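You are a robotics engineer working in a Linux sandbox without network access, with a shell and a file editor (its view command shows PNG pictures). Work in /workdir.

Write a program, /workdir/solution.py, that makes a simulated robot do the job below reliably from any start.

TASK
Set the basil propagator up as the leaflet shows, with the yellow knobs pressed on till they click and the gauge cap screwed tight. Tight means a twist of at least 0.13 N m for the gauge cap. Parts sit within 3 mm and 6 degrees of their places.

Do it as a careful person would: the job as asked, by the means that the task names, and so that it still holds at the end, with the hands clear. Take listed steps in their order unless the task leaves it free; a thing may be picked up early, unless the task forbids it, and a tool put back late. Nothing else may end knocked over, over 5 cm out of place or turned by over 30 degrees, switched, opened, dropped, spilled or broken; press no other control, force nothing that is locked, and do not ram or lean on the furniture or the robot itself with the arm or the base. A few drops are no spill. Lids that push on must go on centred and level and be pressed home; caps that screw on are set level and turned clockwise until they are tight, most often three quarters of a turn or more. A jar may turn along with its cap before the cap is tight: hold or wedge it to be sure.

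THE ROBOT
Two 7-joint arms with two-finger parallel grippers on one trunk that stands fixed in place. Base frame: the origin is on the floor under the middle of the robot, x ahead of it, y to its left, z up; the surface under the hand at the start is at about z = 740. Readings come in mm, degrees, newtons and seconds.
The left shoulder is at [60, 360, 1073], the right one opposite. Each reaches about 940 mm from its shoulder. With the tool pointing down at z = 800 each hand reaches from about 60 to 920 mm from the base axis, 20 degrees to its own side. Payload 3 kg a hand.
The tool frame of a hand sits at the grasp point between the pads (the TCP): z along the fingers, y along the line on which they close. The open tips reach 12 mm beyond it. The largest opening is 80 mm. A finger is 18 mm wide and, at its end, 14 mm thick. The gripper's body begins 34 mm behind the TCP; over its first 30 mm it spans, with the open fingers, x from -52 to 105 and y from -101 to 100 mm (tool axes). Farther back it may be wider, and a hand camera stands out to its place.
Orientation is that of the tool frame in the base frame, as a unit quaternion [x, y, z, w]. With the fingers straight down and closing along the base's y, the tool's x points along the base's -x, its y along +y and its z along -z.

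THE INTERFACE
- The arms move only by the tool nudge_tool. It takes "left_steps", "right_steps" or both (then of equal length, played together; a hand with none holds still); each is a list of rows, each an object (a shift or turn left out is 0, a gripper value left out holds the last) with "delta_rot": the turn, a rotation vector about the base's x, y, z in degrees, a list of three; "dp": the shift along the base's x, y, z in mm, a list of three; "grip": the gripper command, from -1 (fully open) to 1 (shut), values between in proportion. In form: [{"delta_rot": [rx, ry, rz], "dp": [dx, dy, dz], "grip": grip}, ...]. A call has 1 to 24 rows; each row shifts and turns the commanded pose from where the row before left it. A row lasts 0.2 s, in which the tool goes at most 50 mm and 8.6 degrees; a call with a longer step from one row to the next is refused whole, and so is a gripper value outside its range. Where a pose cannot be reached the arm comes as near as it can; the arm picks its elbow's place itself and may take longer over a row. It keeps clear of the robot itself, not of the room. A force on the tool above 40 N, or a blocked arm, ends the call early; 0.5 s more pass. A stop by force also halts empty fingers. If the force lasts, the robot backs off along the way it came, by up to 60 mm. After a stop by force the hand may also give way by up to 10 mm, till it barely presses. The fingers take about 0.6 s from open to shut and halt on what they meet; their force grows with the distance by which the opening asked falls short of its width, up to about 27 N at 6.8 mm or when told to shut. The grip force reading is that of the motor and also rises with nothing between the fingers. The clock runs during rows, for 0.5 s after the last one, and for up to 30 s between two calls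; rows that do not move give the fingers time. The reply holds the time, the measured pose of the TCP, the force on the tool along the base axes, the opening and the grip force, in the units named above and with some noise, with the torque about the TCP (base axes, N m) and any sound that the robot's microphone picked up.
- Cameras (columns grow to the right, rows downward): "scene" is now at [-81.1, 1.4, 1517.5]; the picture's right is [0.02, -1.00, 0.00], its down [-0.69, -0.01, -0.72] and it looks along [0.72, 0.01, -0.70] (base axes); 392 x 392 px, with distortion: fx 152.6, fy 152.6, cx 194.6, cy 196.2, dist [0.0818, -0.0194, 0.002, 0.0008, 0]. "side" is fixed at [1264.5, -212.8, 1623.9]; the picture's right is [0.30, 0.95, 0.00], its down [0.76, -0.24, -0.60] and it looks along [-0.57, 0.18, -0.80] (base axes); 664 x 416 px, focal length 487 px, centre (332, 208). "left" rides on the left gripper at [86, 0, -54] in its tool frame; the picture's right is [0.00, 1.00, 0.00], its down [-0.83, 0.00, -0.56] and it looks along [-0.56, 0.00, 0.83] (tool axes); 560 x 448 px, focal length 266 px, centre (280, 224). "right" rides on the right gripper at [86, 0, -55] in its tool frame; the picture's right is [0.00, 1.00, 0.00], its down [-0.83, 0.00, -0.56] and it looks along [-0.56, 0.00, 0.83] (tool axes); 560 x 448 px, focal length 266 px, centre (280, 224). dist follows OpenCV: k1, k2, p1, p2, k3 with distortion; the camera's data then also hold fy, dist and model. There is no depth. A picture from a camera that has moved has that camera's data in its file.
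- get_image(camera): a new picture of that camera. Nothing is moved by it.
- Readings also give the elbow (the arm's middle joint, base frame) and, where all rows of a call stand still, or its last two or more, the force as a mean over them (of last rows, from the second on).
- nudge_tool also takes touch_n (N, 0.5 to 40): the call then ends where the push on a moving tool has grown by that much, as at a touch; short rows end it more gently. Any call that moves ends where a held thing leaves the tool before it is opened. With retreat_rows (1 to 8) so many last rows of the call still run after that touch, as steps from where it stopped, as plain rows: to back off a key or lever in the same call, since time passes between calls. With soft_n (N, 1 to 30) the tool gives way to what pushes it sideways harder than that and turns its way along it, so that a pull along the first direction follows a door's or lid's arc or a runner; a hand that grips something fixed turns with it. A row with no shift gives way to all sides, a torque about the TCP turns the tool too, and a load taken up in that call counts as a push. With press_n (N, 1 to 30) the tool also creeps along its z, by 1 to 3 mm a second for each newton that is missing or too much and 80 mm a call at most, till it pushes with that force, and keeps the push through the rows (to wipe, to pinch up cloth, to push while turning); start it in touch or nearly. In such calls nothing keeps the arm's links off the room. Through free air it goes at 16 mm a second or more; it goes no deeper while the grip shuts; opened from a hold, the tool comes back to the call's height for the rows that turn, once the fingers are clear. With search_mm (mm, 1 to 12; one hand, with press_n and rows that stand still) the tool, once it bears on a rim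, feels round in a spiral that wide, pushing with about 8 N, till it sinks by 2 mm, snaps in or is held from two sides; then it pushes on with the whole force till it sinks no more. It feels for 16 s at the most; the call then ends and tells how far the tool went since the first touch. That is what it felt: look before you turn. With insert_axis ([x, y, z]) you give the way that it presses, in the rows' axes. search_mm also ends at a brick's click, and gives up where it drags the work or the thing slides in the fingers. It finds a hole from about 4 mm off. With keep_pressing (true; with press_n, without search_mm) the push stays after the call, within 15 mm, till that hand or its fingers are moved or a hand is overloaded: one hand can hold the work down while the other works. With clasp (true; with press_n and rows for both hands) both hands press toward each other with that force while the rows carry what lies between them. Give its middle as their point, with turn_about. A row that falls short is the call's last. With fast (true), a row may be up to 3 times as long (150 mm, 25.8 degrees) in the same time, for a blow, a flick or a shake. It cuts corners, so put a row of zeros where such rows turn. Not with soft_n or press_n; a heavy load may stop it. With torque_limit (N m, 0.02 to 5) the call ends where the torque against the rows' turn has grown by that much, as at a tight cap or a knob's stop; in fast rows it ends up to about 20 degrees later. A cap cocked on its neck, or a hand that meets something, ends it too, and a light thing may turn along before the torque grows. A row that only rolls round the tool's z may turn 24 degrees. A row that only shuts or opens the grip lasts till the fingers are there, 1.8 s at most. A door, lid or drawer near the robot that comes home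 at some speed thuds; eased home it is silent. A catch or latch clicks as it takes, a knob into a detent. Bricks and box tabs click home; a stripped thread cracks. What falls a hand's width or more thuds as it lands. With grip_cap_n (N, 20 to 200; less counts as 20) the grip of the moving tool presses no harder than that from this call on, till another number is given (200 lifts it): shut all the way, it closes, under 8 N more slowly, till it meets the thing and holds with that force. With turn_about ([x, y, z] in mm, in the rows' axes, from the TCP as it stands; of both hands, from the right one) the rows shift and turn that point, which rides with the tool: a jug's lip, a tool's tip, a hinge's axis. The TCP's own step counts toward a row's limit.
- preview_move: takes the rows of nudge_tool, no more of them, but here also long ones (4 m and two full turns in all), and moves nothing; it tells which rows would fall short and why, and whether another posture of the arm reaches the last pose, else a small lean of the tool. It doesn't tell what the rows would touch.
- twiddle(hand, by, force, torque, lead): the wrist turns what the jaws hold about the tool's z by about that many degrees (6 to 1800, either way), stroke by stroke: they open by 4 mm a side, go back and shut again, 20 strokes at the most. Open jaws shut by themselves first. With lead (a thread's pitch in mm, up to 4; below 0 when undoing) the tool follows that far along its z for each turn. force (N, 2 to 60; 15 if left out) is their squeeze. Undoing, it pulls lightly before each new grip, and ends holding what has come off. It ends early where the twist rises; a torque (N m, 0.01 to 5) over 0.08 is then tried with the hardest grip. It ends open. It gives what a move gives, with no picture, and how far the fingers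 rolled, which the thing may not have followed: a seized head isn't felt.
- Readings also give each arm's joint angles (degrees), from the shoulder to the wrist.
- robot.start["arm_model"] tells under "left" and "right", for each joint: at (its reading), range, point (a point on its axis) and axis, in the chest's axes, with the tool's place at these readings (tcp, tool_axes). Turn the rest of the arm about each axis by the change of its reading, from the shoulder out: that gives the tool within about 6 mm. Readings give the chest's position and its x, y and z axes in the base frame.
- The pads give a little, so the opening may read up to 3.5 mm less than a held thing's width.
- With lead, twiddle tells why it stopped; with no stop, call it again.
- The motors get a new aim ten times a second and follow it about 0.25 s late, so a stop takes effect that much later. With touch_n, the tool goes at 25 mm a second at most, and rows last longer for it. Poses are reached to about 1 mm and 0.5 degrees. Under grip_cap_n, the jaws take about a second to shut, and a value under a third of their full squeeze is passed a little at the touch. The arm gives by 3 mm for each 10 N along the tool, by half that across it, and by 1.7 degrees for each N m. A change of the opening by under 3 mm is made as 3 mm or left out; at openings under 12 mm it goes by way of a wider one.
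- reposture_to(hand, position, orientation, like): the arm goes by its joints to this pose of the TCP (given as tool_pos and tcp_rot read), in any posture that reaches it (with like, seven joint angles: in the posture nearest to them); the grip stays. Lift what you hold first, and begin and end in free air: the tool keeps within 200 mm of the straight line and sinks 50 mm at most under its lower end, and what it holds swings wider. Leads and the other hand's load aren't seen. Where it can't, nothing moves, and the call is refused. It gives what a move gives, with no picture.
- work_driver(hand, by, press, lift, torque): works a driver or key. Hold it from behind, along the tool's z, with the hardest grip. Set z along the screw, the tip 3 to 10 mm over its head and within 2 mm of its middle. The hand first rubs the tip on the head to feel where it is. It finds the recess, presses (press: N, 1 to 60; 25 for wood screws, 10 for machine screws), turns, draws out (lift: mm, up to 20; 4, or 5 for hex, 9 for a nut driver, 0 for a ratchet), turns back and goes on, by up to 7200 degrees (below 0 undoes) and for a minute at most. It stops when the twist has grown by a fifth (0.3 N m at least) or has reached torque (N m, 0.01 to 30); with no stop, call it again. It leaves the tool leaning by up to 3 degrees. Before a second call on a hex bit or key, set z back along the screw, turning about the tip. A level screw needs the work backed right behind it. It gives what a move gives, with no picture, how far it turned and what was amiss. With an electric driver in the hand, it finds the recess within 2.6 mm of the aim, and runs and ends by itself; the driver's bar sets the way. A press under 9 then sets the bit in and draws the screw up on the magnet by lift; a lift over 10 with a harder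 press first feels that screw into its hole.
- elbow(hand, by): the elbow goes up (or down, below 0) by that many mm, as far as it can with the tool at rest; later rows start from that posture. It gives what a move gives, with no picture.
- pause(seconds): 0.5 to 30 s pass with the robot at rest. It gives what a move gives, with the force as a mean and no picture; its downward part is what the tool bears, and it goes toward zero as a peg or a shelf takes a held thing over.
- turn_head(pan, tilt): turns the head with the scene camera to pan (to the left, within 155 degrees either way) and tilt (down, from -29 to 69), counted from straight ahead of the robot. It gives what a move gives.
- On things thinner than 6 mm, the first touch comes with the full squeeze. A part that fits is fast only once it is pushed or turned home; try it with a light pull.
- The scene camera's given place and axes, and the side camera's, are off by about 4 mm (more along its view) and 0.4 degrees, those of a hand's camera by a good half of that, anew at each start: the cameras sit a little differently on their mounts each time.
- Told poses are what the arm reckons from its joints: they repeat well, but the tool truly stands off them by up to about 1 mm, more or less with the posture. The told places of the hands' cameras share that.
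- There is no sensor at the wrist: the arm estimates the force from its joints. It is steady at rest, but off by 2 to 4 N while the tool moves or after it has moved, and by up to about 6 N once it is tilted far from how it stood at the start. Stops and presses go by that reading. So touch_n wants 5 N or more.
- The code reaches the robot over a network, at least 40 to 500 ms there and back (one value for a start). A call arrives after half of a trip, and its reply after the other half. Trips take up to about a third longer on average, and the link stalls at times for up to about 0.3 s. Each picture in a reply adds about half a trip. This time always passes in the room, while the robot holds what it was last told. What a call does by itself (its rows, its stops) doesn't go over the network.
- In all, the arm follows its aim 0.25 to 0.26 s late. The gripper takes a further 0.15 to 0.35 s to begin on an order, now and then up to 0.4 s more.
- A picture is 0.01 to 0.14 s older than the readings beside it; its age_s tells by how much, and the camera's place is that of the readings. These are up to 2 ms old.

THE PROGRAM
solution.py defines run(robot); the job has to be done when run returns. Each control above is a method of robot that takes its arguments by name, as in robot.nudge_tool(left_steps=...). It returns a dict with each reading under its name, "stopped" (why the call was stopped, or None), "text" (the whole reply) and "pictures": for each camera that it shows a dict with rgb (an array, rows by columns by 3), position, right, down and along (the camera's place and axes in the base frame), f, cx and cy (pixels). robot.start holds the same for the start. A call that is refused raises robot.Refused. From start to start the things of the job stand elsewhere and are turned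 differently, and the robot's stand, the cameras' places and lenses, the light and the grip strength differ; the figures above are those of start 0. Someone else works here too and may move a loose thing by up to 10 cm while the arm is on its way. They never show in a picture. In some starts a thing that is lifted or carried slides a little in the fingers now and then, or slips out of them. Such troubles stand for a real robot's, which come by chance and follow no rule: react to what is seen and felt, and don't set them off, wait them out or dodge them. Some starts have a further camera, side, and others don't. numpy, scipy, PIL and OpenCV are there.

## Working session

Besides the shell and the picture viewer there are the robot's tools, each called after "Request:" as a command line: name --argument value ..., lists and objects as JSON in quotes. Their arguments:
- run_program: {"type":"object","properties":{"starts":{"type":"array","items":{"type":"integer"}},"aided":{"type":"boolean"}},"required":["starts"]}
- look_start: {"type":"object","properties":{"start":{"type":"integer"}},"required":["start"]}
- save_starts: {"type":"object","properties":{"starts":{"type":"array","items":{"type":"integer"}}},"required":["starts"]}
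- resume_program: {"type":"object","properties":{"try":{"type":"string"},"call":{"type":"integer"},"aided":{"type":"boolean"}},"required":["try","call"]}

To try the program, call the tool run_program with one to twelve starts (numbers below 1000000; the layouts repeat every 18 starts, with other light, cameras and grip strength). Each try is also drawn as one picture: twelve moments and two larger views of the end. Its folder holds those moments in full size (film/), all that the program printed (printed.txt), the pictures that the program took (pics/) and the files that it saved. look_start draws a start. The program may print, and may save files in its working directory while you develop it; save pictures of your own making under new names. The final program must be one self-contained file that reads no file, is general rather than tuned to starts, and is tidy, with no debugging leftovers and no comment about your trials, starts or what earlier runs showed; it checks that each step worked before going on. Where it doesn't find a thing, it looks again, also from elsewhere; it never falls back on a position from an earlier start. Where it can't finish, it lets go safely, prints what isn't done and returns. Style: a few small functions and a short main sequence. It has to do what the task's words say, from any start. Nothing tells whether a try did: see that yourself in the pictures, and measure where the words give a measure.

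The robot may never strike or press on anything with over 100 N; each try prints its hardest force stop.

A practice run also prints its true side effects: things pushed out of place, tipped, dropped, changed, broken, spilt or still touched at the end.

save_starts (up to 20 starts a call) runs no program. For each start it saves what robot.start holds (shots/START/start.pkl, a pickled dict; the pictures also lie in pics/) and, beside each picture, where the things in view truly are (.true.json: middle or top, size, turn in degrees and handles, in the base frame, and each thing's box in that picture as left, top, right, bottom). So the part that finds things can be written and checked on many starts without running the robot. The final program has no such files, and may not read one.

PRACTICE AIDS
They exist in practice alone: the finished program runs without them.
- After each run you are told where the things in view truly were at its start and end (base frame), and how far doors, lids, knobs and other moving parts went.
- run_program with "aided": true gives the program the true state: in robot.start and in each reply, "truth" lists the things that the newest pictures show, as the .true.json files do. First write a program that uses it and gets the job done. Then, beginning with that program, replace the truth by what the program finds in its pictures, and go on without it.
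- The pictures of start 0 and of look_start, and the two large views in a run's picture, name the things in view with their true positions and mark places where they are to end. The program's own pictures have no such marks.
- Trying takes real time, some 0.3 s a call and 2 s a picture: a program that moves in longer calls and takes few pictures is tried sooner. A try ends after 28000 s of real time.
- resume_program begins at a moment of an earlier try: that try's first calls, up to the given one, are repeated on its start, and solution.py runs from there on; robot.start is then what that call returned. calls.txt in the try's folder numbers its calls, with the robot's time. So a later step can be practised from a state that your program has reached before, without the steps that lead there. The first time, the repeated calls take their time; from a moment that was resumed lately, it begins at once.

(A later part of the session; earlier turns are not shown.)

```bash
cd /workdir; cat src/d_hand.py
```

```text
# ---------------------------------------------------------------- the hands

FINGERS_DOWN = np.diag([-1.0, 1.0, -1.0])
CAMERA = np.array([86.0, 0.0, -54.0])
TRAVEL = 910.0      # height of the TCP at which the empty hand clears everything


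def tool_axes(yaw, lean):
    """The fingers point down, leant by `lean` toward the heading `yaw`; the camera trails."""
    return turn(z=yaw) @ turn(y=-lean) @ FINGERS_DOWN


class Hand:
    """One arm with its gripper and camera."""

    def __init__(self, robot, side):
        self.robot, self.side, self.reading = robot, side, robot.start
        self.sign = 1 if side == 'left' else -1
        self.shoulder = np.add(robot.start['chest position'], robot.start['arm_model'][side]['point'][0])
        self.mount, self.load = np.zeros(6), None
        self.yaw, self.lean = float(np.degrees(np.arctan2(-self.axes[1, 0], -self.axes[0, 0]))), 0.0

    def read(self, name):
        return self.reading[f'{self.side}_{name}']

    @property
    def tcp(self):
        return np.array(self.read('tool_pos'))

    @property
    def axes(self):
        return Rotation.from_quat(self.read('tcp_rot')).as_matrix()

    @property
    def opening(self):
        return self.read('gripper_width')

    def heading(self, point):
        return float(np.degrees(np.arctan2(point[1] - self.shoulder[1], point[0] - self.shoulder[0])))

    def spare_reach(self, point, axes):
        """By how much the arm could stretch further at this pose of the tool."""
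        arm = point - 207 * axes[:, 2] - self.shoulder
        along = arm @ axes[:, 2]
        return 712 - np.hypot(along, np.sqrt(arm @ arm - along ** 2) - 88)

    def yaws(self, point, step=10):
        """Headings of the tool that the wrist allows at a point."""
        return self.heading(point) + self.sign * np.arange(-190, 91, step)

    def run(self, rows, **options):
        """Play rows; returns why the arm stopped, if it did."""
        for first in range(0, len(rows), 24):
            self.reading = self.robot.nudge_tool(**{f'{self.side}_steps': rows[first:first + 24]}, **options)
            if self.reading['stopped']:
                return self.reading['stopped']
        return None

    def follow(self, path, **options):
        """Go through a list of (TCP, axes)."""
        path = [(self.tcp, self.axes)] + path
        return self.run([{'dp': (b - a).tolist(), 'delta_rot': Rotation.from_matrix(s @ r.T).as_rotvec(degrees=True).tolist()}
                         for (a, r), (b, s) in zip(path, path[1:])], **options)

    def move(self, goal, yaw=None, lean=None, step=40.0, **options):
        """Go straight to a pose, easing in and out; the way bends inward where the arm is too short."""
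        start = np.r_[self.tcp, self.yaw, self.lean]
        end = np.r_[goal, self.yaw if yaw is None else yaw, self.lean if lean is None else lean]
        count = int(1.6 * max(np.linalg.norm((end - start)[:3]) / step, np.linalg.norm((end - start)[3:]) / 7.5)) + 1
        path = []
        for share in (1 - np.cos(np.pi * np.arange(1, count + 1) / count)) / 2:
            way = start + share * (end - start)
            point, axes = way[:3], tool_axes(*way[3:])
            point += turn(z=self.heading(point))[:, 0] * min(0.0, self.spare_reach(point, axes) + 4)
            path.append((point, axes))
        self.yaw, self.lean = end[3:]
        return self.follow(path, **options)

    def go(self, goal, yaw=None, lean=None, step=40.0):
        """Move through free air."""
        stopped = self.move(goal, yaw, lean, step)
        if not stopped and np.linalg.norm(self.tcp - goal) > 3:
            stopped = self.move(goal, step=step)
        if stopped:
            raise Trouble(f'the {self.side} hand was stopped: {stopped}')

    def travel(self, goal, yaw=None, lean=None, height=TRAVEL):
        """Go up to a height, across and down."""
        if self.tcp[2] < height - 5:
            self.go(np.r_[self.tcp[:2], height])
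        self.go(np.r_[goal[:2], max(height, goal[2])], yaw, lean)
        if goal[2] < height - 1:
            self.go(goal)

    def settle(self, goal, within=0.55):
        """Correct the play of the joints."""
        self.go(goal, step=10)
        for _ in range(4):
            if apart(self.tcp, goal) > within:
                self.run([{'dp': (0.7 * (goal - self.tcp)).tolist()}])

    def lower(self, goal, step=4.0):
        """Go down to a point or a touch; returns the height left."""
        self.move(goal, step=step, touch_n=6)
        return self.tcp[2] - goal[2]

    def press(self, force, rows, **options):
        """Push straight down; returns whether something snapped in."""
        self.run([{}] * rows, press_n=force, insert_axis=[0, 0, -1], **options)
        return self.heard('snap', 'click')

    def heard(self, *sounds):
        return any(sound in line for line in self.reading['text'].splitlines() if 'heard' in line for sound in sounds)

    def open_to(self, width):
        self.run([{'grip': float(np.clip(1 - width / 40, -1, 1))}])

    def hold(self, part, pose):
        """Note how a part lies in the fingers."""
        self.load = part, (pose[:3] - self.tcp) @ self.axes, self.axes.T @ axes_of(pose)

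    @property
    def held(self):
        part, offset, axes = self.load
        return Thing(part, pose_of(self.tcp + self.axes @ offset, self.axes @ axes))

    def look(self):
        self.reading = self.robot.pause(seconds=0.6)
        picture = self.robot.get_image(camera=self.side)['pictures'][self.side]
        return View(picture, self.tcp, self.axes, self.opening, self.mount)

    def look_from(self, camera, yaw=0.0, lean=0.0):
        self.travel(np.asarray(camera) - tool_axes(yaw, lean) @ CAMERA, yaw, lean)
        return self.look()

    def retire(self):
        self.travel(np.array([470.0, 420.0 * self.sign, 980.0]), 0.0, 0.0)


# ---------------------------------------------------------------- room for the hand

def hand_boxes(opening):
    """Boxes (lower and upper corner) that enclose the hand, in the tool frame."""
    half = opening / 2
    return np.array([
        [(-9.5, -half - 15, -10), (9.5, half + 15, 12)], [(-11, -half - 21, -18), (11, half + 21, -10)],
        [(-11, -half - 26, -35), (11, half + 26, -18)], [(-22, -103, -60), (22, 103, -34)],
        [(-28, -103, -120), (28, 103, -60)], [(-45, -45, -260), (45, 45, -95)],
        [(-53, -18, -90), (-20, 18, -46)], [(72, -15, -88), (107, 15, -51)], [(20, -9, -102), (90, 9, -70)]])


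def obstacle_points(things):
    """Points on the columns that enclose the things."""
    return np.vstack([np.zeros((1, 3))] + [
        placed(np.vstack([(x, y, top)] + [ring(radius, z, x, y)[::2] for z in np.arange(top, 0, -6)]), thing.pose)
        for thing in things for x, y, radius, top in thing.part.columns])


def clearance(tcp, axes, opening, points, floor):
    """The least gap between the hand and the points or, for all but the fingers, the floor."""
    boxes = hand_boxes(opening)
    local = ((points - tcp) @ axes)[:, None]
    gaps = np.linalg.norm(np.maximum(np.maximum(boxes[:, 0] - local, local - boxes[:, 1]), 0), axis=2)
    lowest = tcp[2] + np.minimum(boxes[3:, 0] * axes[2], boxes[3:, 1] * axes[2]).sum(1).min()
    return min(gaps.min(initial=50.0), lowest - floor)


def grasp_point(part, pose, yaw, lean):
    """Where the TCP goes, so that the ends of the pads bear on the part's axis."""
    tips = 12 * np.cos(np.radians(lean)) + 9 * abs(np.sin(np.radians(lean)))
    return pose[:3] + (part.grasp + tips) * UP - 6 * tool_axes(yaw, lean)[:, 2] * [1, 1, 0]


def best_yaw(hand, part, pose, lean, points):
    """The heading with the most room round a part that stands at `pose`, as (merit, gap, yaw)."""
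    points = points[(np.linalg.norm((points - pose[:3])[:, :2], axis=1) < 170) & (points[:, 2] > pose[2] + part.grasp - 8)]
    options = [(-99.0, -99.0, 0.0)]
    for yaw in hand.yaws(pose):
        tcp, axes = grasp_point(part, pose, yaw, lean), tool_axes(yaw, lean)
        if min(hand.spare_reach(tcp, axes), hand.spare_reach(tcp + 60 * UP, axes)) > 0:
            gap = clearance(tcp, axes, part.width + 9, points, TRAY + 8 if pose[2] < 760 else DECK_TOP)
            options.append((min(gap, 7) + 0.15 * min(gap, 14) - abs(yaw - hand.heading(pose)) / 60, gap, yaw))
    return max(options)


@dataclass
class Plan:
    lean: float
    pick_yaw: float
    place_yaw: float
    gap: float


def plan_transfer(hand, part, source, target, things):
    """The most upright way to take a part from `source` to `target` with room for the hand."""
    beside, above = obstacle_points(things), obstacle_points([t for t in things if t.part is not TANK])
    options = []
    for lean in (0, 6, -6, 12, -12, 18, -18, 23, -23, 28, -28, -33):
        pick, place = best_yaw(hand, part, source, lean, beside), best_yaw(hand, part, target, lean, above)
        merit = min(pick[0], place[0]) + 0.3 * (pick[0] + place[0]) - abs(lean) / 6
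        options.append((merit, Plan(lean, pick[2], place[2], min(pick[1], place[1]))))
    return max(options, key=lambda option: option[0])[1]
```

```bash
cd /workdir; cat src/e_job.py src/f_steps.py src/z_dev.py; cat lg.sh dv.py
```

```text
# ---------------------------------------------------------------- keeping track of the parts

FLAT = [3, 3, 0, 1.5, 0, 0]
IN_FINGERS = [0.5, 0.5, 2, 0, 2, 2]
LOOKOUTS = {'left': [(480, 230, 1040), (660, 300, 980)], 'right': [(480, -250, 1040), (560, -380, 1000)]}
STOCK_AREA = {'left': (540, 960, 80, 480), 'right': (520, 940, -600, -100)}
STOCK = {'left': {KNOB: 4, FLOAT: 1, CAP: 1}, 'right': {POT: 4, SEEDLING: 4, DOME: 4}}
SEATS = {KNOB: [(*s, 5) for s in STUDS], FLOAT: [(0, 0, -57)], CAP: [(0, 0, 16)], POT: [(*h, -28) for h in POT_HOLES],
         SEEDLING: [(*h, -25) for h in POT_HOLES], DOME: [(*h, 5) for h in POT_HOLES]}
ENTRY = {KNOB: 11, FLOAT: 85, CAP: 25, POT: 33, SEEDLING: 42, DOME: 43}     # height over the seat where it may first touch


class Job:
    """The hands, the loose things, the deck on its tank and the parts fitted to it."""

    def __init__(self, robot):
        self.left, self.right = Hand(robot, 'left'), Hand(robot, 'right')
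        self.loose, self.fixed, self.fitted, self.deck = [], [], [], None

    def seat(self, offset):
        return pose_at(*placed(offset, self.deck * [1, 1, 1, 1, 0, 0]))

    def on_deck(self):
        return [Thing(part, self.seat(offset)) for part, offset in self.fitted]

    def obstacles(self, but=None):
        assembly = [Thing(TANK, self.deck - [0, 0, 60, 0, 0, 0]), Thing(DECK, self.deck)]
        return [t for t in self.loose + self.fixed + assembly + self.on_deck() if t is not but]


def take_stock(job, hand, views=None):
    """Find the parts on this hand's side that are still to be fitted."""
    views = views or [hand.look_from(point, 0, 10) for point in LOOKOUTS[hand.side]]
    job.loose = [t for t in job.loose if t.part not in STOCK[hand.side]]
    for part, count in STOCK[hand.side].items():
        count -= sum(fitted is part for fitted, _ in job.fitted)
        if count:
            found = detect(views, part, TRAY + 3 * (part is FLOAT), STOCK_AREA[hand.side], count)
            job.loose += [Thing(part, pose) for pose, match in found[:count] if match > 0.35]


def circle_over(hand, pose, height, yaws):
    views = []
    for yaw in yaws:
        hand.travel(pose[:3] + height * UP, hand.sign * yaw, 0.0, height=pose[2] + height)
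        views.append(hand.look())
    return views


def calibrate(hand, deck, things=()):
    """Find how the hand's camera sits on its mount, from three sides of the deck."""
    views = [view.without(things) for view in circle_over(hand, deck, 125, (60, -10, -80))]
    for reach in (10, 3):
        deck, match = fit(views, DECK, deck, [8, 8, 0, 3, 0, 0], reach, mount_slack=np.array([3, 3, 3, 0.3, 0.3, 0.3]))
    return deck


def follow_deck(job, hand, view):
    """Bring the deck's pose up to date, since the tank slides easily."""
    view = view.without(job.on_deck() + ([hand.held] if hand.load else []))
    pose, match = fit([view], DECK, job.deck, [3, 3, 0.5, 1.5, 0, 0], 10)
    if match > 0.45:
        job.deck = pose
    return match > 0.45


# ---------------------------------------------------------------- moving a part

def pick(job, hand, thing, plan):
    """Take a part; False if it isn't where it was seen or isn't caught."""
    part, yaw, lean = thing.part, plan.pick_yaw, plan.lean
    hand.open_to(part.width + 9)
    point = grasp_point(part, thing.pose, yaw, lean)
    hand.travel(np.r_[point[:2], max(TRAVEL, point[2] + 80)], yaw, lean)
    views = [hand.look()]
    pose, match = fit(views, part, thing.pose, [3, 3, 0, 0, 0, 0])
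    if match < 0.35:
        return False
    top = pose[2] + max(column[3] for column in part.columns)
    hand.go(np.r_[grasp_point(part, pose, yaw, lean)[:2], top + 38])
    views.append(hand.look())
    pose, match = fit(views, part, pose, [3, 3, 3, 0, 0, 0])
    point = grasp_point(part, pose, yaw, lean)
    hand.settle(np.r_[point[:2], top + 20])
    short = hand.lower(point, 8)
    if short > 2:
        hand.run([{'dp': [0, 0, 2]}])
    hand.open_to(0)
    pose, match = fit([hand.look()], part, pose, [2, 2, 0, 0, 0, 0])
    hand.hold(part, pose)
    log('held', hand.load[1], hand.opening, 'short', short)
    job.loose.remove(thing)
    return True


def carry(job, hand, foot, yaw):
    """Take the held part over everything on the way and bring its foot to a point."""
    way = np.linspace(hand.tcp[:2], foot[:2], 12)
    points = obstacle_points(job.obstacles())
    near = np.linalg.norm(points[:, None, :2] - way, axis=2).min(1) < 115
    point = foot - tool_axes(yaw, hand.lean) @ hand.load[1]
    hand.travel(point, yaw, height=point[2] - foot[2] + max(points[near, 2].max(initial=TRAY) + 15, foot[2]))


def line_up(job, hand, offset):
    """Look at the held part and its seat; returns where the TCP is once the part is seated."""
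    part = hand.held.part
    view = hand.look()
    pose, match = fit([view], part, hand.held.pose, IN_FINGERS, 5)
    if match > 0.4:
        hand.hold(part, pose)
    follow_deck(job, hand, view)
    seat = job.seat(offset)
    view = view.without([hand.held])
    if part is KNOB:
        seat, _ = fit([view], STUD, seat, [1, 1, 0, 0, 0, 0], 4)
    elif part in (SEEDLING, DOME):
        pot, _ = fit([view], POT_RIM, job.seat((*offset[:2], -28)), [1, 1, 0, 0, 0, 0], 4)
        seat[:2] = pot[:2]
    return seat[:3] - hand.axes @ hand.load[1]


def let_go(hand):
    part = hand.load[0]
    hand.open_to(part.width + 9)
    hand.load = None
    hand.go(hand.tcp + 45 * UP, step=20)


def install(job, hand, part, offset):
    seat = job.seat(offset)
    plans = [(plan_transfer(hand, part, t.pose, seat, job.obstacles(t)), t) for t in job.loose if t.part is part]
    plan, thing = max(plans, key=lambda p: min(p[0].gap, 8) - abs(p[0].lean) / 20)
    log('INSTALL', part.name, offset, plan, thing.pose)
    if plan.gap < 4 and part is KNOB:
        park(job, hand, FLOAT)
        plan = plan_transfer(hand, part, thing.pose, seat, job.obstacles(thing))
        log(plan)
    if not pick(job, hand, thing, plan):
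        raise Trouble('pick')
    carry(job, hand, seat[:3] + (ENTRY[part] + 13) * UP, plan.place_yaw)
    goal = line_up(job, hand, offset)
    hand.settle(goal + (ENTRY[part] + 3) * UP)
    short = hand.lower(goal - 1.5 * UP)
    log('short', hand.tcp - goal)
    hand.look()
    if part is KNOB:
        hand.press(30, 12)
        log('pressed', hand.tcp - goal)
        hand.press(4, 6)
    if part is CAP:
        hand.reading = hand.robot.twiddle(hand=hand.side, by=900, force=15, torque=0.2, lead=3)
        log(hand.reading['text'])
        hand.yaw = float(np.degrees(np.arctan2(-hand.axes[1, 0], -hand.axes[0, 0])))
    let_go(hand)
    job.fitted.append((part, offset))
    view = hand.look()
    follow_deck(job, hand, view)
    fit([view], POT_RIM if part is POT else part, job.seat(offset), [2, 2, 3, 0, 0, 0], 6)


def park(job, hand, part):
    thing = next(t for t in job.loose if t.part is part)
    plan = plan_transfer(hand, part, thing.pose, job.spare, job.obstacles(thing))
    pick(job, hand, thing, plan)
    carry(job, hand, job.spare[:3] + 12 * UP, plan.place_yaw)
    fit([hand.look()], part, hand.held.pose, IN_FINGERS)
    hand.lower(hand.tcp - 14 * UP)
    pose = hand.held.pose
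    let_go(hand)
    pose, _ = fit([hand.look()], part, pose, [2, 2, 1, 0, 2, 2])
    job.loose.append(Thing(part, pose))


# ---------------------------------------------------------------- the steps

def slide_tank(job, tank, goal):
    hand = job.right
    options = []
    for side, end, flip in product((90, -90), (0, 180), (90, -90)):
        normal = tank[3] + side
        swing = wrap(end - normal)
        yaw = hand.heading(tank) + wrap(normal + flip - hand.heading(tank) - 45) + 45
        wall = tank[:3] + turn(z=normal) @ [77.5, 0, TANK.grasp]
        twist = max(abs(y - hand.heading(tank) - 20) for y in (yaw, yaw + swing))
        options.append((twist + abs(swing) + 20 * max(0, 15 - hand.spare_reach(wall + 60 * UP, tool_axes(yaw, 0))), normal, swing, yaw))
    _, normal, swing, yaw = min(options)
    wall = tank[:3] + turn(z=normal) @ [77.5, 0, TANK.grasp]
    hand.open_to(36)
    hand.travel(wall + 60 * UP, yaw, 0.0)
    fit([hand.look()], TANK, tank, FLAT, 10)
    hand.move(wall, step=15, touch_n=10)
    hand.open_to(0)
    count = int(max(abs(swing) / 3, apart(tank, goal) / 8)) + 2
    path = [(tank[:3] + s * (goal - tank[:3]) + turn(z=normal + s * swing) @ [77.5, 0, TANK.grasp + 0.5], tool_axes(yaw + s * swing, 0))
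            for s in np.linspace(0, 1, count)[1:]]
    hand.follow(path)
    hand.yaw = yaw + swing
    hand.open_to(30)
    hand.retire()
    return pose_at(*goal, 90.0)


def fit_deck(job, deck, tank):
    left = job.left
    views = circle_over(left, tank, 190, (30, -70))
    tank, _ = fit(views, TANK, tank, [6, 6, 0, 3, 0, 0], 10)
    swing = wrap(tank[3] - deck[3], 180)
    left.open_to(50)
    left.travel(deck[:3] + 90 * UP, 0.0, 0.0)
    deck, _ = fit([left.look()], DECK, deck, FLAT)
    grasp = grasp_point(DECK, deck, 0, 0)
    left.settle(grasp + 25 * UP)
    left.lower(grasp, 10)
    left.open_to(0)
    deck, _ = fit([left.look()], DECK, deck, [2, 2, 1, 1, 0.5, 0.5])
    left.hold(DECK, deck)
    left.travel(np.r_[tank[:2], 850], swing, height=880)
    deck, _ = fit([left.look()], DECK, left.held.pose, [2, 2, 1, 1, 0.5, 0.5])
    left.hold(DECK, deck)
    left.go(np.r_[tank[:2], 845], left.yaw + wrap(tank[3] - deck[3], 180))
    seat = np.r_[tank[:2], RIM] - left.axes @ left.load[1]
    left.settle(seat + 19 * UP)
    left.lower(seat - 2 * UP)
    log('seat', left.tcp - seat)
    left.open_to(50)
    left.load = None
    left.go(np.r_[left.tcp[:2], 900])
    deck, _ = fit([left.look()], DECK, pose_at(*tank[:2], RIM, tank[3]), [2, 2, 1, 1, 0.5, 0.5])
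    job.deck = deck * [1, 1, 1, 1, 0, 0]


def run(robot):
    job = Job(robot)
    left, right = job.left, job.right
    views = [left.look_from(point, 0, 10) for point in LOOKOUTS['left']]
    deck = calibrate(left, detect(views[:1], DECK, TRAY, (560, 820, 100, 420))[0][0])
    take_stock(job, left, views)
    job.fixed = [Thing(HOLDER, t.pose) for t in job.loose if t.part is FLOAT]
    job.spare = pose_at(deck[0] - 20, deck[1] + 30, TRAY)
    left.retire()
    views = [right.look_from(point, 0, 10) for point in LOOKOUTS['right']]
    take_stock(job, right, views)
    tank = detect([views[0], right.look_from((540, -80, 1020), 0, 5)], TANK, TABLE, (560, 920, -220, 140))[0][0]
    goal = np.array([min(deck[0] - 22, min(t.pose[0] for t in job.loose if t.part is POT) + 28), deck[1] - 288, TABLE])
    fit_deck(job, deck, slide_tank(job, tank, goal))
    for part in (KNOB, FLOAT, CAP):
        for offset in sorted(SEATS[part], key=lambda o: -apart(job.seat(o), left.shoulder)):
            install(job, left, part, offset)
    left.retire()
    job.deck = calibrate(right, pose_at(*job.deck[:2], RIM, job.deck[3]), job.on_deck())
    take_stock(job, right, views)
    for part in (POT, SEEDLING, DOME):
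        for offset in sorted(SEATS[part], key=lambda o: -apart(job.seat(o), right.shoulder)):
            install(job, right, part, offset)
    circle_over(right, job.deck, 160, (0, -80))
    right.retire()
# ---------------------------------------------------------------- dev only
import pickle as _pk, time as _time
np.set_printoptions(precision=1, suppress=True, linewidth=200)
_LOG = open('log.txt', 'w', buffering=1)
_N = [0, 0]
def log(*a):
    print(*a, file=_LOG)
_look = Hand.look
def _look2(self):
    v = _look(self)
    _N[0] += 1
    v.n = _N[0]
    v.drawn = []
    pic = {k: x for k, x in v.picture.items()}
    ok, pic['rgb'] = cv2.imencode('.png', pic['rgb'])
    _pk.dump(dict(pic=pic, tcp=self.tcp, axes=self.axes, opening=self.opening, mount=self.mount.copy(), side=self.side), open(f'v{v.n:03d}.pkl', 'wb'))
    log(f'  look {v.n} {self.side} tcp {self.tcp} yaw {self.yaw:.0f} lean {self.lean:.0f} w {self.opening}')
    return v
Hand.look = _look2
_fit, _detect = fit, detect
_quiet = [False]
_FITS = open('fits.pkl', 'wb')
def fit(views, part, pose, slack, *a, **k):
    r = _fit(views, part, pose, slack, *a, **k)
    if not _quiet[0]:
        log(f'  fit {part.name} v{[v.n for v in views]} -> {r[0]} d {r[0]-pose} m {r[1]:.2f}', views[0].mount.round(2).tolist() if 'mount_slack' in k else '')
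        _pk.dump(([v.n for v in views], part.name, pose, r[0], r[1], views[0].mount.copy()), _FITS); _FITS.flush()
    return r
def detect(views, part, *a, **k):
    _quiet[0] = True
    r = _detect(views, part, *a, **k)
    _quiet[0] = False
    log(f'  detect {part.name} v{[v.n for v in views]}', [(p[:4].round().tolist(), round(m, 2)) for p, m in r[:6]])
    return r
class _Robot:
    def __init__(s, r):
        s._r = r; s.start = r.start; s.Refused = r.Refused; s.n = 0
    def __getattr__(s, name):
        f = getattr(s._r, name)
        def g(*a, **k):
            s.n += 1
            rep = f(*a, **k)
            if name == 'get_image':
                if 'truth' in rep:
                    _pk.dump(rep['truth'], open(f't{_N[0]+1:03d}.pkl', 'wb'))
                return rep
            if name == 'pause' and k.get('seconds') == 0.6: return rep
            h = k.get('hand') or ('left' if 'left_steps' in k else 'right')
            rows = k.get(h + '_steps', [])
            o = {x: y for x, y in k.items() if not x.endswith('_steps') and x != 'hand'}
            extra = [l for l in rep['text'].split('\n') if not any(l.startswith(x) for x in ('left', 'right', 'clock', 'chest', 'head'))]
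            log(f"#{s.n} {rep.get('clock')} {name[:5]} {h[0]} n{len(rows)} {o or ''} {rep.get(h+'_tool_pos')} F {rep.get(h+'_force')} Tz {rep.get(h+'_torque')[2]} w {rep.get(h+'_gripper_width')}", '|'.join(extra)[:400])
            return rep
        return g
_run = run
def run(robot):
    try:
        _run(_Robot(robot))
    except Exception:
        import traceback
        log(traceback.format_exc()); raise
#!/bin/sh
# lg.sh run from to : condensed log
sed -n "/$2/,/${3:-NEVERMATCH}/p" runs/$1*/log.txt | grep -v -E '^#.*\] Tz [-0-9.]+ w [0-9.]+ $' | grep -v '^  look' | sed -e 's/stopped in row [0-9]* ([a-z]* hand): the force on the tool changed.*/TOUCH/' -e 's/np.float64(\([-0-9]*\.[0-9]\)[0-9]*)/\1/g' -e 's/  */ /g' -e 's/ 0\. 0\. 0\. *\]/]/g' -e "s/{'touch_n': 6}//" -e 's/nudge //' | cut -c1-${4:-190}
import glob,pickle,sys,os
from core import *
import core
np.set_printoptions(precision=1,suppress=True,linewidth=170)
def rundir(r): return sorted(glob.glob(f'runs/{r}*'))[0] if not os.path.isdir(str(r)) else r
def view(r,n,mount=None):
    d=pickle.load(open(f'{rundir(r)}/v{n:03d}.pkl','rb'))
    p=dict(d['pic']); p['rgb']=cv2.imdecode(p['rgb'],1)
    v=View(p,d['tcp'],d['axes'],d['opening'],d['mount'] if mount is None else mount); v.d=d; v.n=n
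    return v
def fits(r):
    f=open(f'{rundir(r)}/fits.pkl','rb'); out=[]
    while True:
        try: out.append(pickle.load(f))
        except EOFError: return out
def truth(r,n):
    return pickle.load(open(f'{rundir(r)}/t{n:03d}.pkl','rb'))
PARTS={x.name:x for k,x in list(vars(core).items())[::-1] if isinstance(x,Part)}; PARTS['pot rim']=POT_RIM
def draw(view,items,s=2,gain=0.8):
    im=cv2.resize((255*(view.picture['rgb'][:,:,::-1]/255.)**gain).astype(np.uint8),None,fx=s,fy=s,interpolation=cv2.INTER_CUBIC)
    for part,pose in items:
        P,N,E,W=find_edges(view,part,pose,2)
        for q,e,w in zip(view.project(placed(P,pose)),E,W):
            ok=w>0.5 and np.linalg.norm(q-e)<1
            cv2.circle(im,tuple(np.int32((q+.5)*s)),1,(0,255,0) if ok else (0,0,255),-1)
    im=im[::-1,::-1].copy()
    cv2.putText(im,str(getattr(view,'n','')),(5,25),0,0.8,(0,0,255),2)
    return im
def sheet(ims,cols=2,out='v/m.png'):
    ims=list(ims)
    while len(ims)%cols: ims.append(ims[0]*0)
    cv2.imwrite(out,np.vstack([np.hstack(ims[i:i+cols]) for i in range(0,len(ims),cols)]))
if __name__=='__main__':
    r=sys.argv[1]; cols=int(sys.argv[2]); s=float(sys.argv[3]); F=fits(r); ims=[]
    for a in sys.argv[4:]:
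        n=int(a.rstrip('r')); mine=[f for f in F if n in f[0]]
        last={}
        for f in mine: last[(f[1],tuple((f[3][:2]/20).round()))]=f
        v=view(r,n,mine[-1][5] if mine else None)
        ims.append(draw(v,[] if a.endswith('r') else [(PARTS[f[1]],f[3]) for f in last.values() if f[1] in PARTS],s))
    sheet(ims,cols)
```

View /workdir/start0/pics/000_side.png

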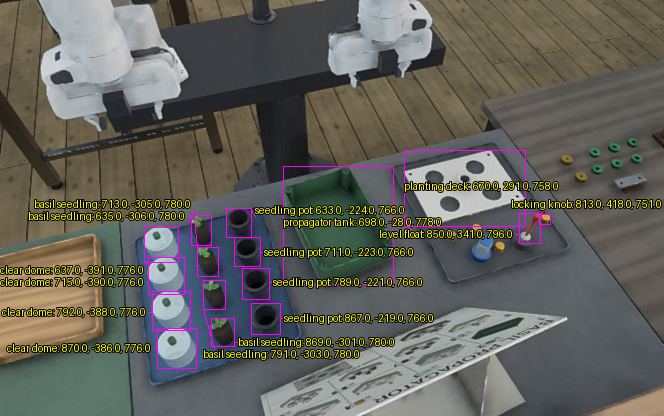

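```bash
cd /workdir; ls runs; ls runs/012*/ | head -30; ls runs/012*/ | wc -l; ls start0 start0/pics; nproc; free -g | head -2
```

```text
002_start1
003_start0
004_start0
005_start0
006_start100
006_start101
006_start102
006_start103
006_start104
006_start105
006_start106
006_start107
006_start108
007_start109
007_start110
007_start111
007_start112
007_start113
007_start114
007_start115
007_start116
007_start117
008_start0
008_start9
009_start1
010_start1
011_start7
012_start9
calls.txt
film
film.png
fits.pkl
log.txt
pics
printed.txt
solution.py
t001.pkl
t002.pkl
t003.pkl
t004.pkl
t005.pkl
t006.pkl
t007.pkl
t008.pkl
t009.pkl
t010.pkl
t011.pkl
t012.pkl
t013.pkl
t014.pkl
t015.pkl
t016.pkl
t017.pkl
t018.pkl
t019.pkl
t020.pkl
t021.pkl
t022.pkl
216
start0:
pics

start0/pics:
000_left.json
000_left.png
000_right.json
000_right.png
000_scene.json
000_scene.png
000_side.json
000_side.png
2
               total        used        free      shared  buff/cache   available
Mem:               3           0           3           0           0           3
```

```bash
cd /workdir; ./lg.sh 012 'INSTALL gauge' '' 200 | head -120
```

```text
INSTALL gauge cap (0, 0, 16) Plan(lean=6, pick_yaw=-15.2, place_yaw=-38.5, gap=50.0) [835. 148.5 744.]
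 fit gauge cap v[51] -> [835.1 147.9 744.] d [ 0. -0.6 0.] m 0.76 
 fit gauge cap v[51, 52] -> [836.2 147.4 741.] d [ 1.1 -0.5 -3.] m 0.85 
 fit gauge cap v[53] -> [836.9 146.6 741.] d [ 0.7 -0.9 0.] m 0.46 
held [ 3.4 -0.2 48.5] 26.9 short -0.2916906948172482
 fit gauge cap v[54] -> [631.2 -95.5 854.4 -23.4 -0.7 -0.7] d [ 0.3 0.4 0.3 0. -1.1 -0.7] m 0.81 
 fit deck v[54] -> [631.7 -95.5 800. 90.6 0. -0. ] d [-0. -0.1 0.] m 0.93 
#265 347.1 l n12  [630.8, -95.4, 868.2] F [0.5, 2.1, 1.1] Tz 0.04 w 25.8 TOUCH
short [ 0.5 -0.6 3.9]
#268 410.4 twidd l n0 {'by': 900, 'force': 15, 'torque': 0.2, 'lead': 3} [631.2, -93.2, 864.4] F [-0.4, 2.0, 0.9] Tz -0.13 w 41.1 fingers rolled: 712.0|strokes: 6|stopped: the twist at the wrist rose 
clock: 410.4
left_tool_pos: [631.2, -93.2, 864.4]
left_tcp_rot: [0.904, 0.426, 0.016, 0.037]
left_force: [-0.4, 2.0, 0.9]
left_mean force: [-0.12, 1.99, 0.83]
left_torque: [0.01, 0.25, -0.13]
left_gripper_width: 41.1
left_grip_force: 0.0
left_joint angles: [18.7, 46.6, 24.8, 85.6, -23.4, 48.2, -78.5]
left_elbow: [315.0, 237.0, 1236.0]
right_tool_pos: [470.5, -420.0, 980.0]
right_tcp_rot: [-0.001, 1.0, 0.001, 0.001]
right_force: [-2.0, 1.0, 1.8]
right_mean force: [-1.96, 1.02, 1.8]
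right_torque: [-0.06, -0.23, 0.12]
right_gripper_width: 29.9
right_grip_force: 0.0
right_joint angles: [-58.2, -23.3, 50.6, 149.2, 24.2, 48.7, -26.6]
right_elbow: [74.1, -261.0, 1384.1]
chest position: [0.1, -0.1, 1073.0]
chest axes: [[1.0, 0.0, 0.0], [0.0, 1.0, 0.0], [0.0, 0.0, 1.0]]
head pan, tilt: [-11.3, 45.1]
fingers rolled: 712.0
strokes: 6
stopped: the twist at the wrist rose to the torque asked for
 fit deck v[56] -> [632.8 -93.3 799.8 83.4 0. -0. ] d [ 1.2 2.2 -0.2 -7.2 0. 0. ] m 0.81 
 fit gauge cap v[56] -> [631.9 -94.3 812.2] d [-0.9 -1. -3.6] m 0.83 
 fit deck v[57, 58, 59] -> [632.6 -92.1 800. 83.5 0. 0. ] d [-0.3 1.2 0. 0.1 0. 0. ] m 0.87 [-0.23, -0.92, 1.97, 0.2, -0.07, -0.02]
 fit deck v[57, 58, 59] -> [632.6 -92.1 800. 83.5 0. 0. ] d [ 0. 0. 0. -0. 0. 0.] m 0.87 [-0.19, -0.9, 1.97, 0.2, -0.08, -0.0]
 detect pot v[6, 7] [([703.0, -313.0, 744.0, 0.0], 0.67), ([780.0, -318.0, 744.0, 0.0], 0.66), ([625.0, -309.0, 744.0, 0.0], 0.65), ([858.0, -322.0, 744.0, 0.0], 0.6), ([859.0, -406.0, 744.0, 0.0], 0.
 detect seedling v[6, 7] [([620.0, -390.0, 744.0, 0.0], 0.87), ([698.0, -395.0, 744.0, 0.0], 0.8), ([777.0, -399.0, 744.0, 0.0], 0.73), ([852.0, -404.0, 744.0, 0.0], 0.72), ([699.0, -313.0, 744.0, 0.0
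 detect dome v[6, 7] [([693.0, -479.0, 744.0, 0.0], 0.75), ([770.0, -483.0, 744.0, 0.0], 0.73), ([615.0, -474.0, 744.0, 0.0], 0.67), ([847.0, -488.0, 744.0, 0.0], 0.65), ([686.0, -315.0, 744.0, 0.0], 
INSTALL pot (53, -41, -28) Plan(lean=0, pick_yaw=3.3, place_yaw=7.0, gap=8.0) [ 779.9 -317.5 744.]
 fit pot v[60] -> [ 780.8 -317.7 744.] d [ 0.8 -0.2 0.] m 0.71 
 fit pot v[60, 61] -> [ 780.9 -317.8 743.7] d [ 0.2 -0.1 -0.3] m 0.59 
 fit pot v[62] -> [ 780. -318.2 743.7] d [-0.9 -0.4 0.] m 0.38 
held [ 0.9 -0.6 46.9] 47.9 short -0.30601533446633766
 fit pot v[63] -> [683.1 -44.5 816.5 3.6 -0.1 -0.6] d [ 3. 0.8 -2.1 0. -0. -0.4] m 0.46 
 fit deck v[63] -> [632.6 -92.1 800.1 83.5 0. 0. ] d [ 0.1 -0. 0.1 -0. 0. 0. ] m 0.90 
short [ 0.2 0.9 -1.4]
 fit deck v[65] -> [632.4 -91.8 800. 83.6 0. 0. ] d [-0.3 0.3 -0.1 0.1 0. 0. ] m 0.85 
 fit pot rim v[65] -> [679. -43.4 769.2] d [-0. 0.4 -2.7] m 0.76 
INSTALL pot (-53, -41, -28) Plan(lean=0, pick_yaw=-15.8, place_yaw=-20.8, gap=7.8) [ 702.6 -313. 744.]
 fit pot v[66] -> [ 703.1 -313.2 744.] d [ 0.5 -0.1 0.] m 0.86 
 fit pot v[66, 67] -> [ 704. -313.4 741.9] d [ 1. -0.2 -2.1] m 0.75 
 fit pot v[68] -> [ 705.1 -312.3 741.9] d [1.1 1.1 0.] m 0.44 
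held [-0.4 0.3 46.5] 46.9 short -0.8768491152837896
 fit pot v[69] -> [ 669. -149.2 817.8 -4.7 -0.2 -1.3] d [ 1.9 -0. -0.4 0. -0.4 -1.3] m 0.66 
 fit deck v[69] -> [632.7 -92.2 800.1 83.5 0. 0. ] d [ 0.3 -0.3 0.1 -0.1 0. 0. ] m 0.90 
short [ 0.4 -0.1 -0.7]
 fit deck v[71] -> [631.9 -93.3 800.1 82.9 0. 0. ] d [-0.7 -1.1 -0. -0.6 0. 0. ] m 0.92 
 fit pot rim v[71] -> [ 665.5 -150.6 769.4] d [-0.6 0.4 -2.7] m 0.72 
INSTALL pot (53, 41, -28) Plan(lean=0, pick_yaw=5.2, place_yaw=81.1, gap=7.7) [ 625.1 -308.6 744.]
 fit pot v[72] -> [ 624.7 -308.4 744.] d [-0.3 0.2 0.] m 0.84 
 fit pot v[72, 73] -> [ 625.7 -308.5 742.2] d [ 0.9 -0.1 -1.8] m 0.70 
 fit pot v[74] -> [ 626.3 -308.6 742.2] d [ 0.6 -0.1 0.] m 0.44 
held [-0.3 0. 47.8] 47.6 short 0.6369930080021504
 fit pot v[75] -> [599.4 -33.3 817.4 76.3 1.1 -0.4] d [ 1.2 1.6 -1.3 0. 1. -0.1] m 0.65 
 fit deck v[75] -> [631.8 -93.6 800.4 82.9 0. 0. ] d [-0.1 -0.3 0.4] m 0.91 
#364 533.1 r n15  [596.7, -36.9, 848.5] F [-0.8, 1.9, -0.4] Tz 0.21 w 47.6 TOUCH
short [ 0.3 1. 26.9]
 fit deck v[77] -> [631.6 -94.2 800.5 83. 0. 0. ] d [-0.2 -0.6 0.1 0.1 0. 0. ] m 0.90 
 fit pot rim v[77] -> [597.2 -34. 769.4] d [-0.1 2.6 -3.2] m 0.78 
INSTALL pot (-53, 41, -28) Plan(lean=6, pick_yaw=42.7, place_yaw=2.5, gap=14.4) [ 858.2 -322.1 744.]
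 fit pot v[78] -> [ 859.2 -323.1 744.] d [ 1. -1. 0.] m 0.62 
 fit pot v[78, 79] -> [ 859.6 -322.4 742.1] d [ 0.3 0.7 -1.9] m 0.55 
 fit pot v[80] -> [ 860. -322. 742.1] d [0.4 0.4 0.] m 0.50 
held [ 4.2 -0.6 46.9] 46.9 short -1.0893998793417268
 fit pot v[81] -> [ 586.5 -140.7 818.5 -40.1 -0.3 -0.5] d [ 2. 0.7 -0.4 0. -0.1 -0.7] m 0.68 
 fit deck v[81] -> [628.8 -93.4 800.2 83. 0. 0. ] d [-2.8 0.8 -0.4 -0. 0. 0. ] m 0.72 
#394 566.6 r n15  [578.4, -141.3, 851.1] F [-1.5, 1.1, 0.7] Tz -0.01 w 46.9 TOUCH
short [-0.6 -0.1 31.5]
 fit deck v[83] -> [629.1 -93.4 800.3 83. 0. 0. ] d [ 0.3 -0. 0.1 -0. 0. 0. ] m 0.90 
 fit pot rim v[83] -> [ 588.7 -140.8 769.1] d [ 6.8 0.2 -3.2] m 0.23 
INSTALL seedling (53, -41, -25) Plan(lean=0, pick_yaw=-3.0, place_yaw=27.0, gap=1.4) [ 620.3 -390. 744.]
 fit seedling v[84] -> [ 620.7 -390.1 744.] d [ 0.4 -0.1 0.] m 0.82 
 fit seedling v[84, 85] -> [ 621.4 -390.3 741.6] d [ 0.7 -0.2 -2.4] m 0.72 
 fit seedling v[86] -> [ 625.2 -388.1 741.6] d [3.7 2.2 0.] m 0.09 
held [-3.2 1.7 55.9] 16.7 short 0.19501562287439356
 fit seedling v[87] -> [676.5 -46.6 830.4 30.2 -4. -4.4] d [-0.3 -0.2 -0.2 0. -3.8 -4.1] m 0.15 
 fit deck v[87] -> [632. -93.8 800.1 83. 0. 0. ] d [ 2.9 -0.4 -0.2] m 1.00 
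 fit pot rim v[87] -> [677.9 -46.2 772.1] d [-1.2 -0. 0.] m 0.71 
#425 603.2 r n19  [675.8, -49.3, 842.0] F [0.0, 2.3, 1.6] Tz 0.01 w 16.7 TOUCH
short [ 0.3 0.2 11. ]
 fit deck v[89] -> [631.3 -93.9 800.2 83.1 0. 0. ] d [-0.7 -0.1 0.1 0.1 0. 0. ] m 1.00 
 fit seedling v[89] -> [677.2 -47.4 773.5] d [-1.1 -1.1 -1.6] m 0.26 
INSTALL seedling (-53, -41, -25) Plan(lean=0, pick_yaw=-3.1, place_yaw=-10.9, gap=1.4) [ 698.5 -394.8 744.]
 fit seedling v[90] -> [ 698.4 -395.2 744.] d [-0.1 -0.4 0.] m 0.79 
 fit seedling v[90, 91] -> [ 699. -395.1 742.2] d [ 0.6 0.1 -1.8] m 0.74 
 fit seedling v[92] -> [ 701.8 -392.8 742.2] d [2.8 2.3 0.] m 0.10 
held [-2.5 2.7 55.6] 15.0 short -0.11786271583321195
 fit seedling v[93] -> [ 665.8 -151.5 829. -7.8 -1.2 -0. ] d [ 0.1 0.7 -1. 0. -1. -0.1] m 0.13 
 fit deck v[93] -> [631. -93.9 800.2 82.9 0. 0. ] d [-0.2 0. -0. -0.2 0. 0. ] m 1.00 
 fit pot rim v[93] -> [ 663.6 -150.7 772.2] d [-1.6 0.8 0.] m 0.66 
short [ 0.3 0.2 -1.2]
 fit deck v[95] -> [630.7 -93.1 800.1 82.7 0. 0. ] d [-0.4 0.7 -0. -0.2 0. 0. ] m 1.00 
 fit seedling v[95] -> [ 665.6 -151.1 770.1] d [ 1. -0.2 -5.1] m 0.31 
INSTALL seedling (53, 41, -25) Plan(lean=0, pick_yaw=-3.1, place_yaw=71.1, gap=1.5) [ 776.7 -399.4 744.]
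 fit seedling v[96] -> [ 776.2 -399.5 744.] d [-0.5 -0.1 0.] m 0.84 
 fit seedling v[96, 97] -> [ 776.8 -399.6 742.7] d [ 0.5 -0.1 -1.3] m 0.69 
 fit seedling v[98] -> [ 780. -401.6 742.7] d [ 3.2 -2. 0.] m 0.07 
held [-3.2 -1.9 55.5] 16.3 short -0.28585933105728145
 fit seedling v[99] -> [596.8 -35.8 828.1 74.6 0.2 -0.2] d [ 0.1 -0.1 -1.8 0. 0.3 -0.6] m 0.13 
 fit deck v[99] -> [630.4 -93.2 800.3 82.9 0. 0. ] d [-0.3 -0.1 0.2 0.2 0. 0. ] m 1.00 
 fit pot rim v[99] -> [595.9 -34.7 772.3] d [-0.3 0.9 0.] m 0.63 
short [ 0.1 0.2 -1.5]
 fit deck v[101] -> [630.3 -93.3 800.5 82.9 0. 0. ] d [-0.1 -0. 0.1 -0. 0. 0. ] m 1.00 
 fit seedling v[101] -> [596. -33.9 771.9] d [-0.2 1.7 -3.6] m 0.27 
INSTALL seedling (-53, 41, -25) Plan(lean=0, pick_yaw=-3.1, place_yaw=22.7, gap=1.5) [ 852. -403.7 744.]
 fit seedling v[102] -> [ 854.4 -404.4 744.] d [ 2.3 -0.7 0.] m 0.77 
```

View /workdir/runs/012_start9/film.png

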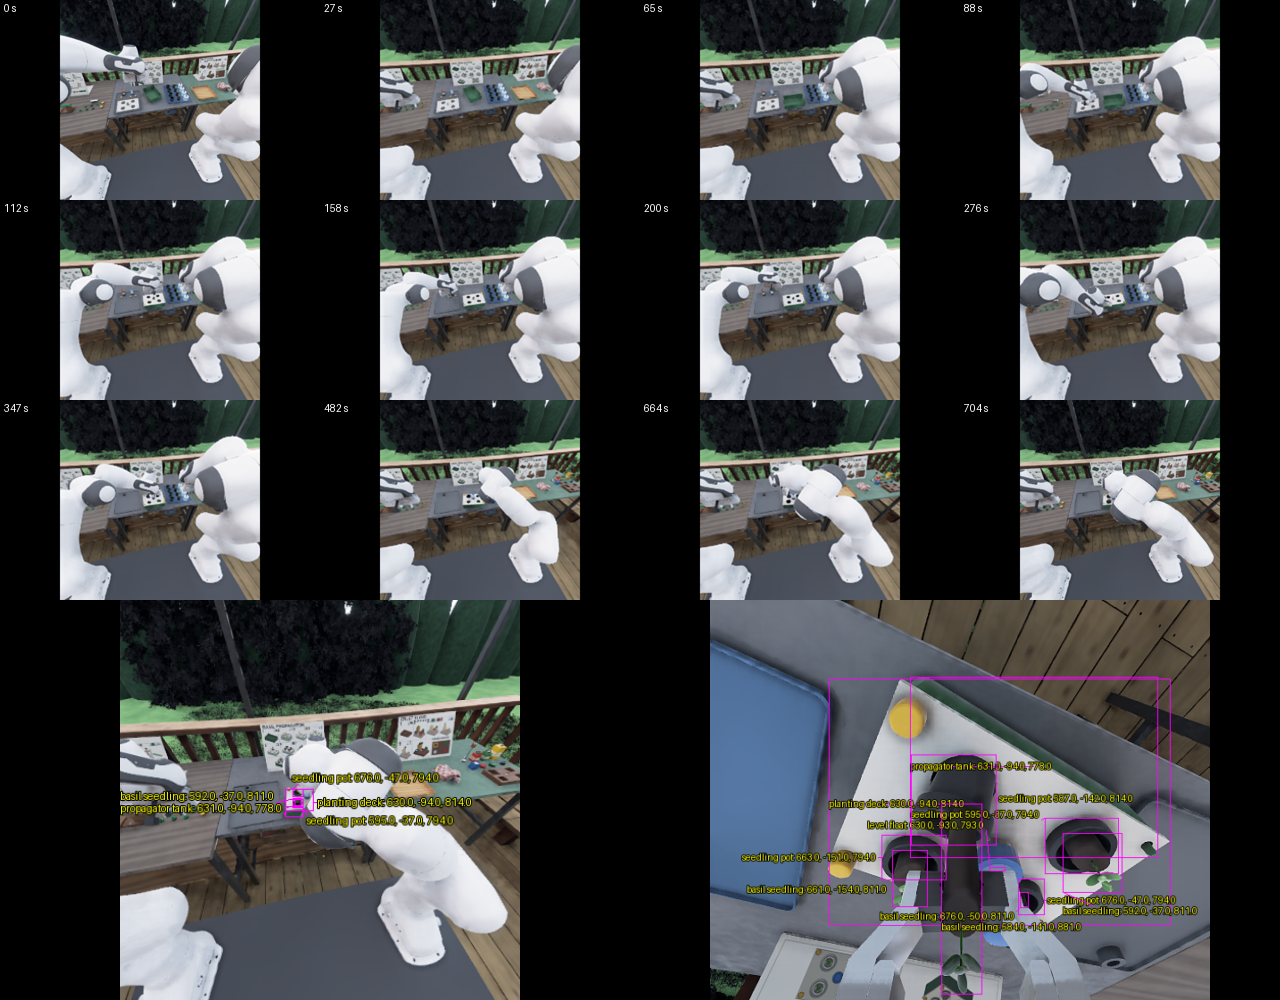

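```bash
cd /workdir; grep -n "left the tool" -B14 -A6 runs/011*/log.txt | cut -c1-230; grep -n "slid\|slip" runs/0{08,09,10,11,12}*/log.txt | cut -c1-200 | head; grep -n "twidd" runs/012*/calls.txt | cut -c1-200; sed -n 268,276p runs/012*/calls.txt | cut -c1-160
```

```text
43-#42 79.3 nudge l n22  [646.8, 2.3, 930.1] F [1.3, 0.3, -0.7] Tz 0.16 w 80.0 
44-  look 11 left tcp [646.8   2.2 930.2] yaw -70 lean 0 w 80.0
45-  fit tank v[10, 11] -> [645.2   5.  740.   89.5   0.    0. ] d [-1.9  2.4  0.  -0.5  0.   0. ] m 0.52 
46-#45 82.0 nudge l n1  [646.8, 2.2, 930.2] F [1.3, 0.2, -0.6] Tz 0.17 w 50.0 
47-#46 85.6 nudge l n15  [669.0, 290.8, 909.9] F [-0.2, -0.7, 0.0] Tz -0.09 w 50.0 
48-#47 87.0 nudge l n4  [669.3, 290.0, 832.0] F [0.3, 0.0, 0.2] Tz 0.14 w 50.0 
49-  look 12 left tcp [669.2 290.  832.1] yaw 0 lean 0 w 50.0
50-  fit deck v[12] -> [669.2 290.6 742.1  89.8  -0.   -0. ] d [ 0.1 -0.   0.   0.   0.   0. ] m 1.00 
51-#50 90.6 nudge l n8  [669.2, 290.8, 787.2] F [0.1, -0.5, 0.2] Tz 0.04 w 50.0 
52-#51 92.8 nudge l n5 {'touch_n': 6} [669.5, 291.0, 762.1] F [-0.5, -0.2, 0.7] Tz 0.11 w 50.0 stopped in row 5 (left hand): the force on the tool changed by as much as was asked; the commanded pose now lies on the row's line, as 
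53-#52 94.0 nudge l n1  [669.6, 291.0, 762.2] F [0.4, 1.0, 0.4] Tz 0.09 w 30.0 
54-  look 13 left tcp [669.6 291.  762.2] yaw 0 lean 0 w 30.0
55-  fit deck v[13] -> [669.7 290.8 741.9  90.   -0.    0.1] d [ 0.5  0.2 -0.2  0.3  0.   0.1] m 0.96 
56-#55 97.0 nudge l n5  [669.8, 290.6, 880.1] F [0.7, 0.6, -2.3] Tz 0.09 w 30.2 
57:#56 98.9 nudge l n12  [653.9, 107.5, 880.7] F [-0.9, 0.2, 0.8] Tz 0.08 w 0.0 stopped in row 8 (left hand): the held thing left the tool; the commanded pose is now the measured one
58-Traceback (most recent call last):
59-  File "solution.py", line 804, in run
60-    _run(_Robot(robot))
61-    ~~~~^^^^^^^^^^^^^^^
62-  File "solution.py", line 735, in run
63-    fit_deck(job, deck, slide_tank(job, tank, goal))
64-    ~~~~~~~~^^^^^^^^^^^^^^^^^^^^^^^^^^^^^^^^^^^^^^^^
65-  File "solution.py", line 707, in fit_deck
66-    left.travel(np.r_[tank[:2], 850], swing, height=880)
67-    ~~~~~~~~~~~^^^^^^^^^^^^^^^^^^^^^^^^^^^^^^^^^^^^^^^^^
68-  File "solution.py", line 376, in travel
69-    self.go(np.r_[goal[:2], max(height, goal[2])], yaw, lean)
70-    ~~~~~~~^^^^^^^^^^^^^^^^^^^^^^^^^^^^^^^^^^^^^^^^^^^^^^^^^^
71-  File "solution.py", line 370, in go
72-    raise Trouble(f'the {self.side} hand was stopped: {stopped}')
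73:<run_path>.Trouble: the left hand was stopped: stopped in row 8 (left hand): the held thing left the tool; the commanded pose is now the measured one
74-
runs/011_start7/log.txt:63:    fit_deck(job, deck, slide_tank(job, tank, goal))
268:268 410.4 s twiddle
268 410.4 s twiddle
269 411.4 s nudge_tool
270 412.7 s nudge_tool
271 413.9 s pause
272 413.9 s get_image
273 419.4 s nudge_tool
274 420.8 s nudge_tool
275 424.3 s nudge_tool
276 425.5 s pausegrep: runs/010*/log.txt: No such file or directory
```

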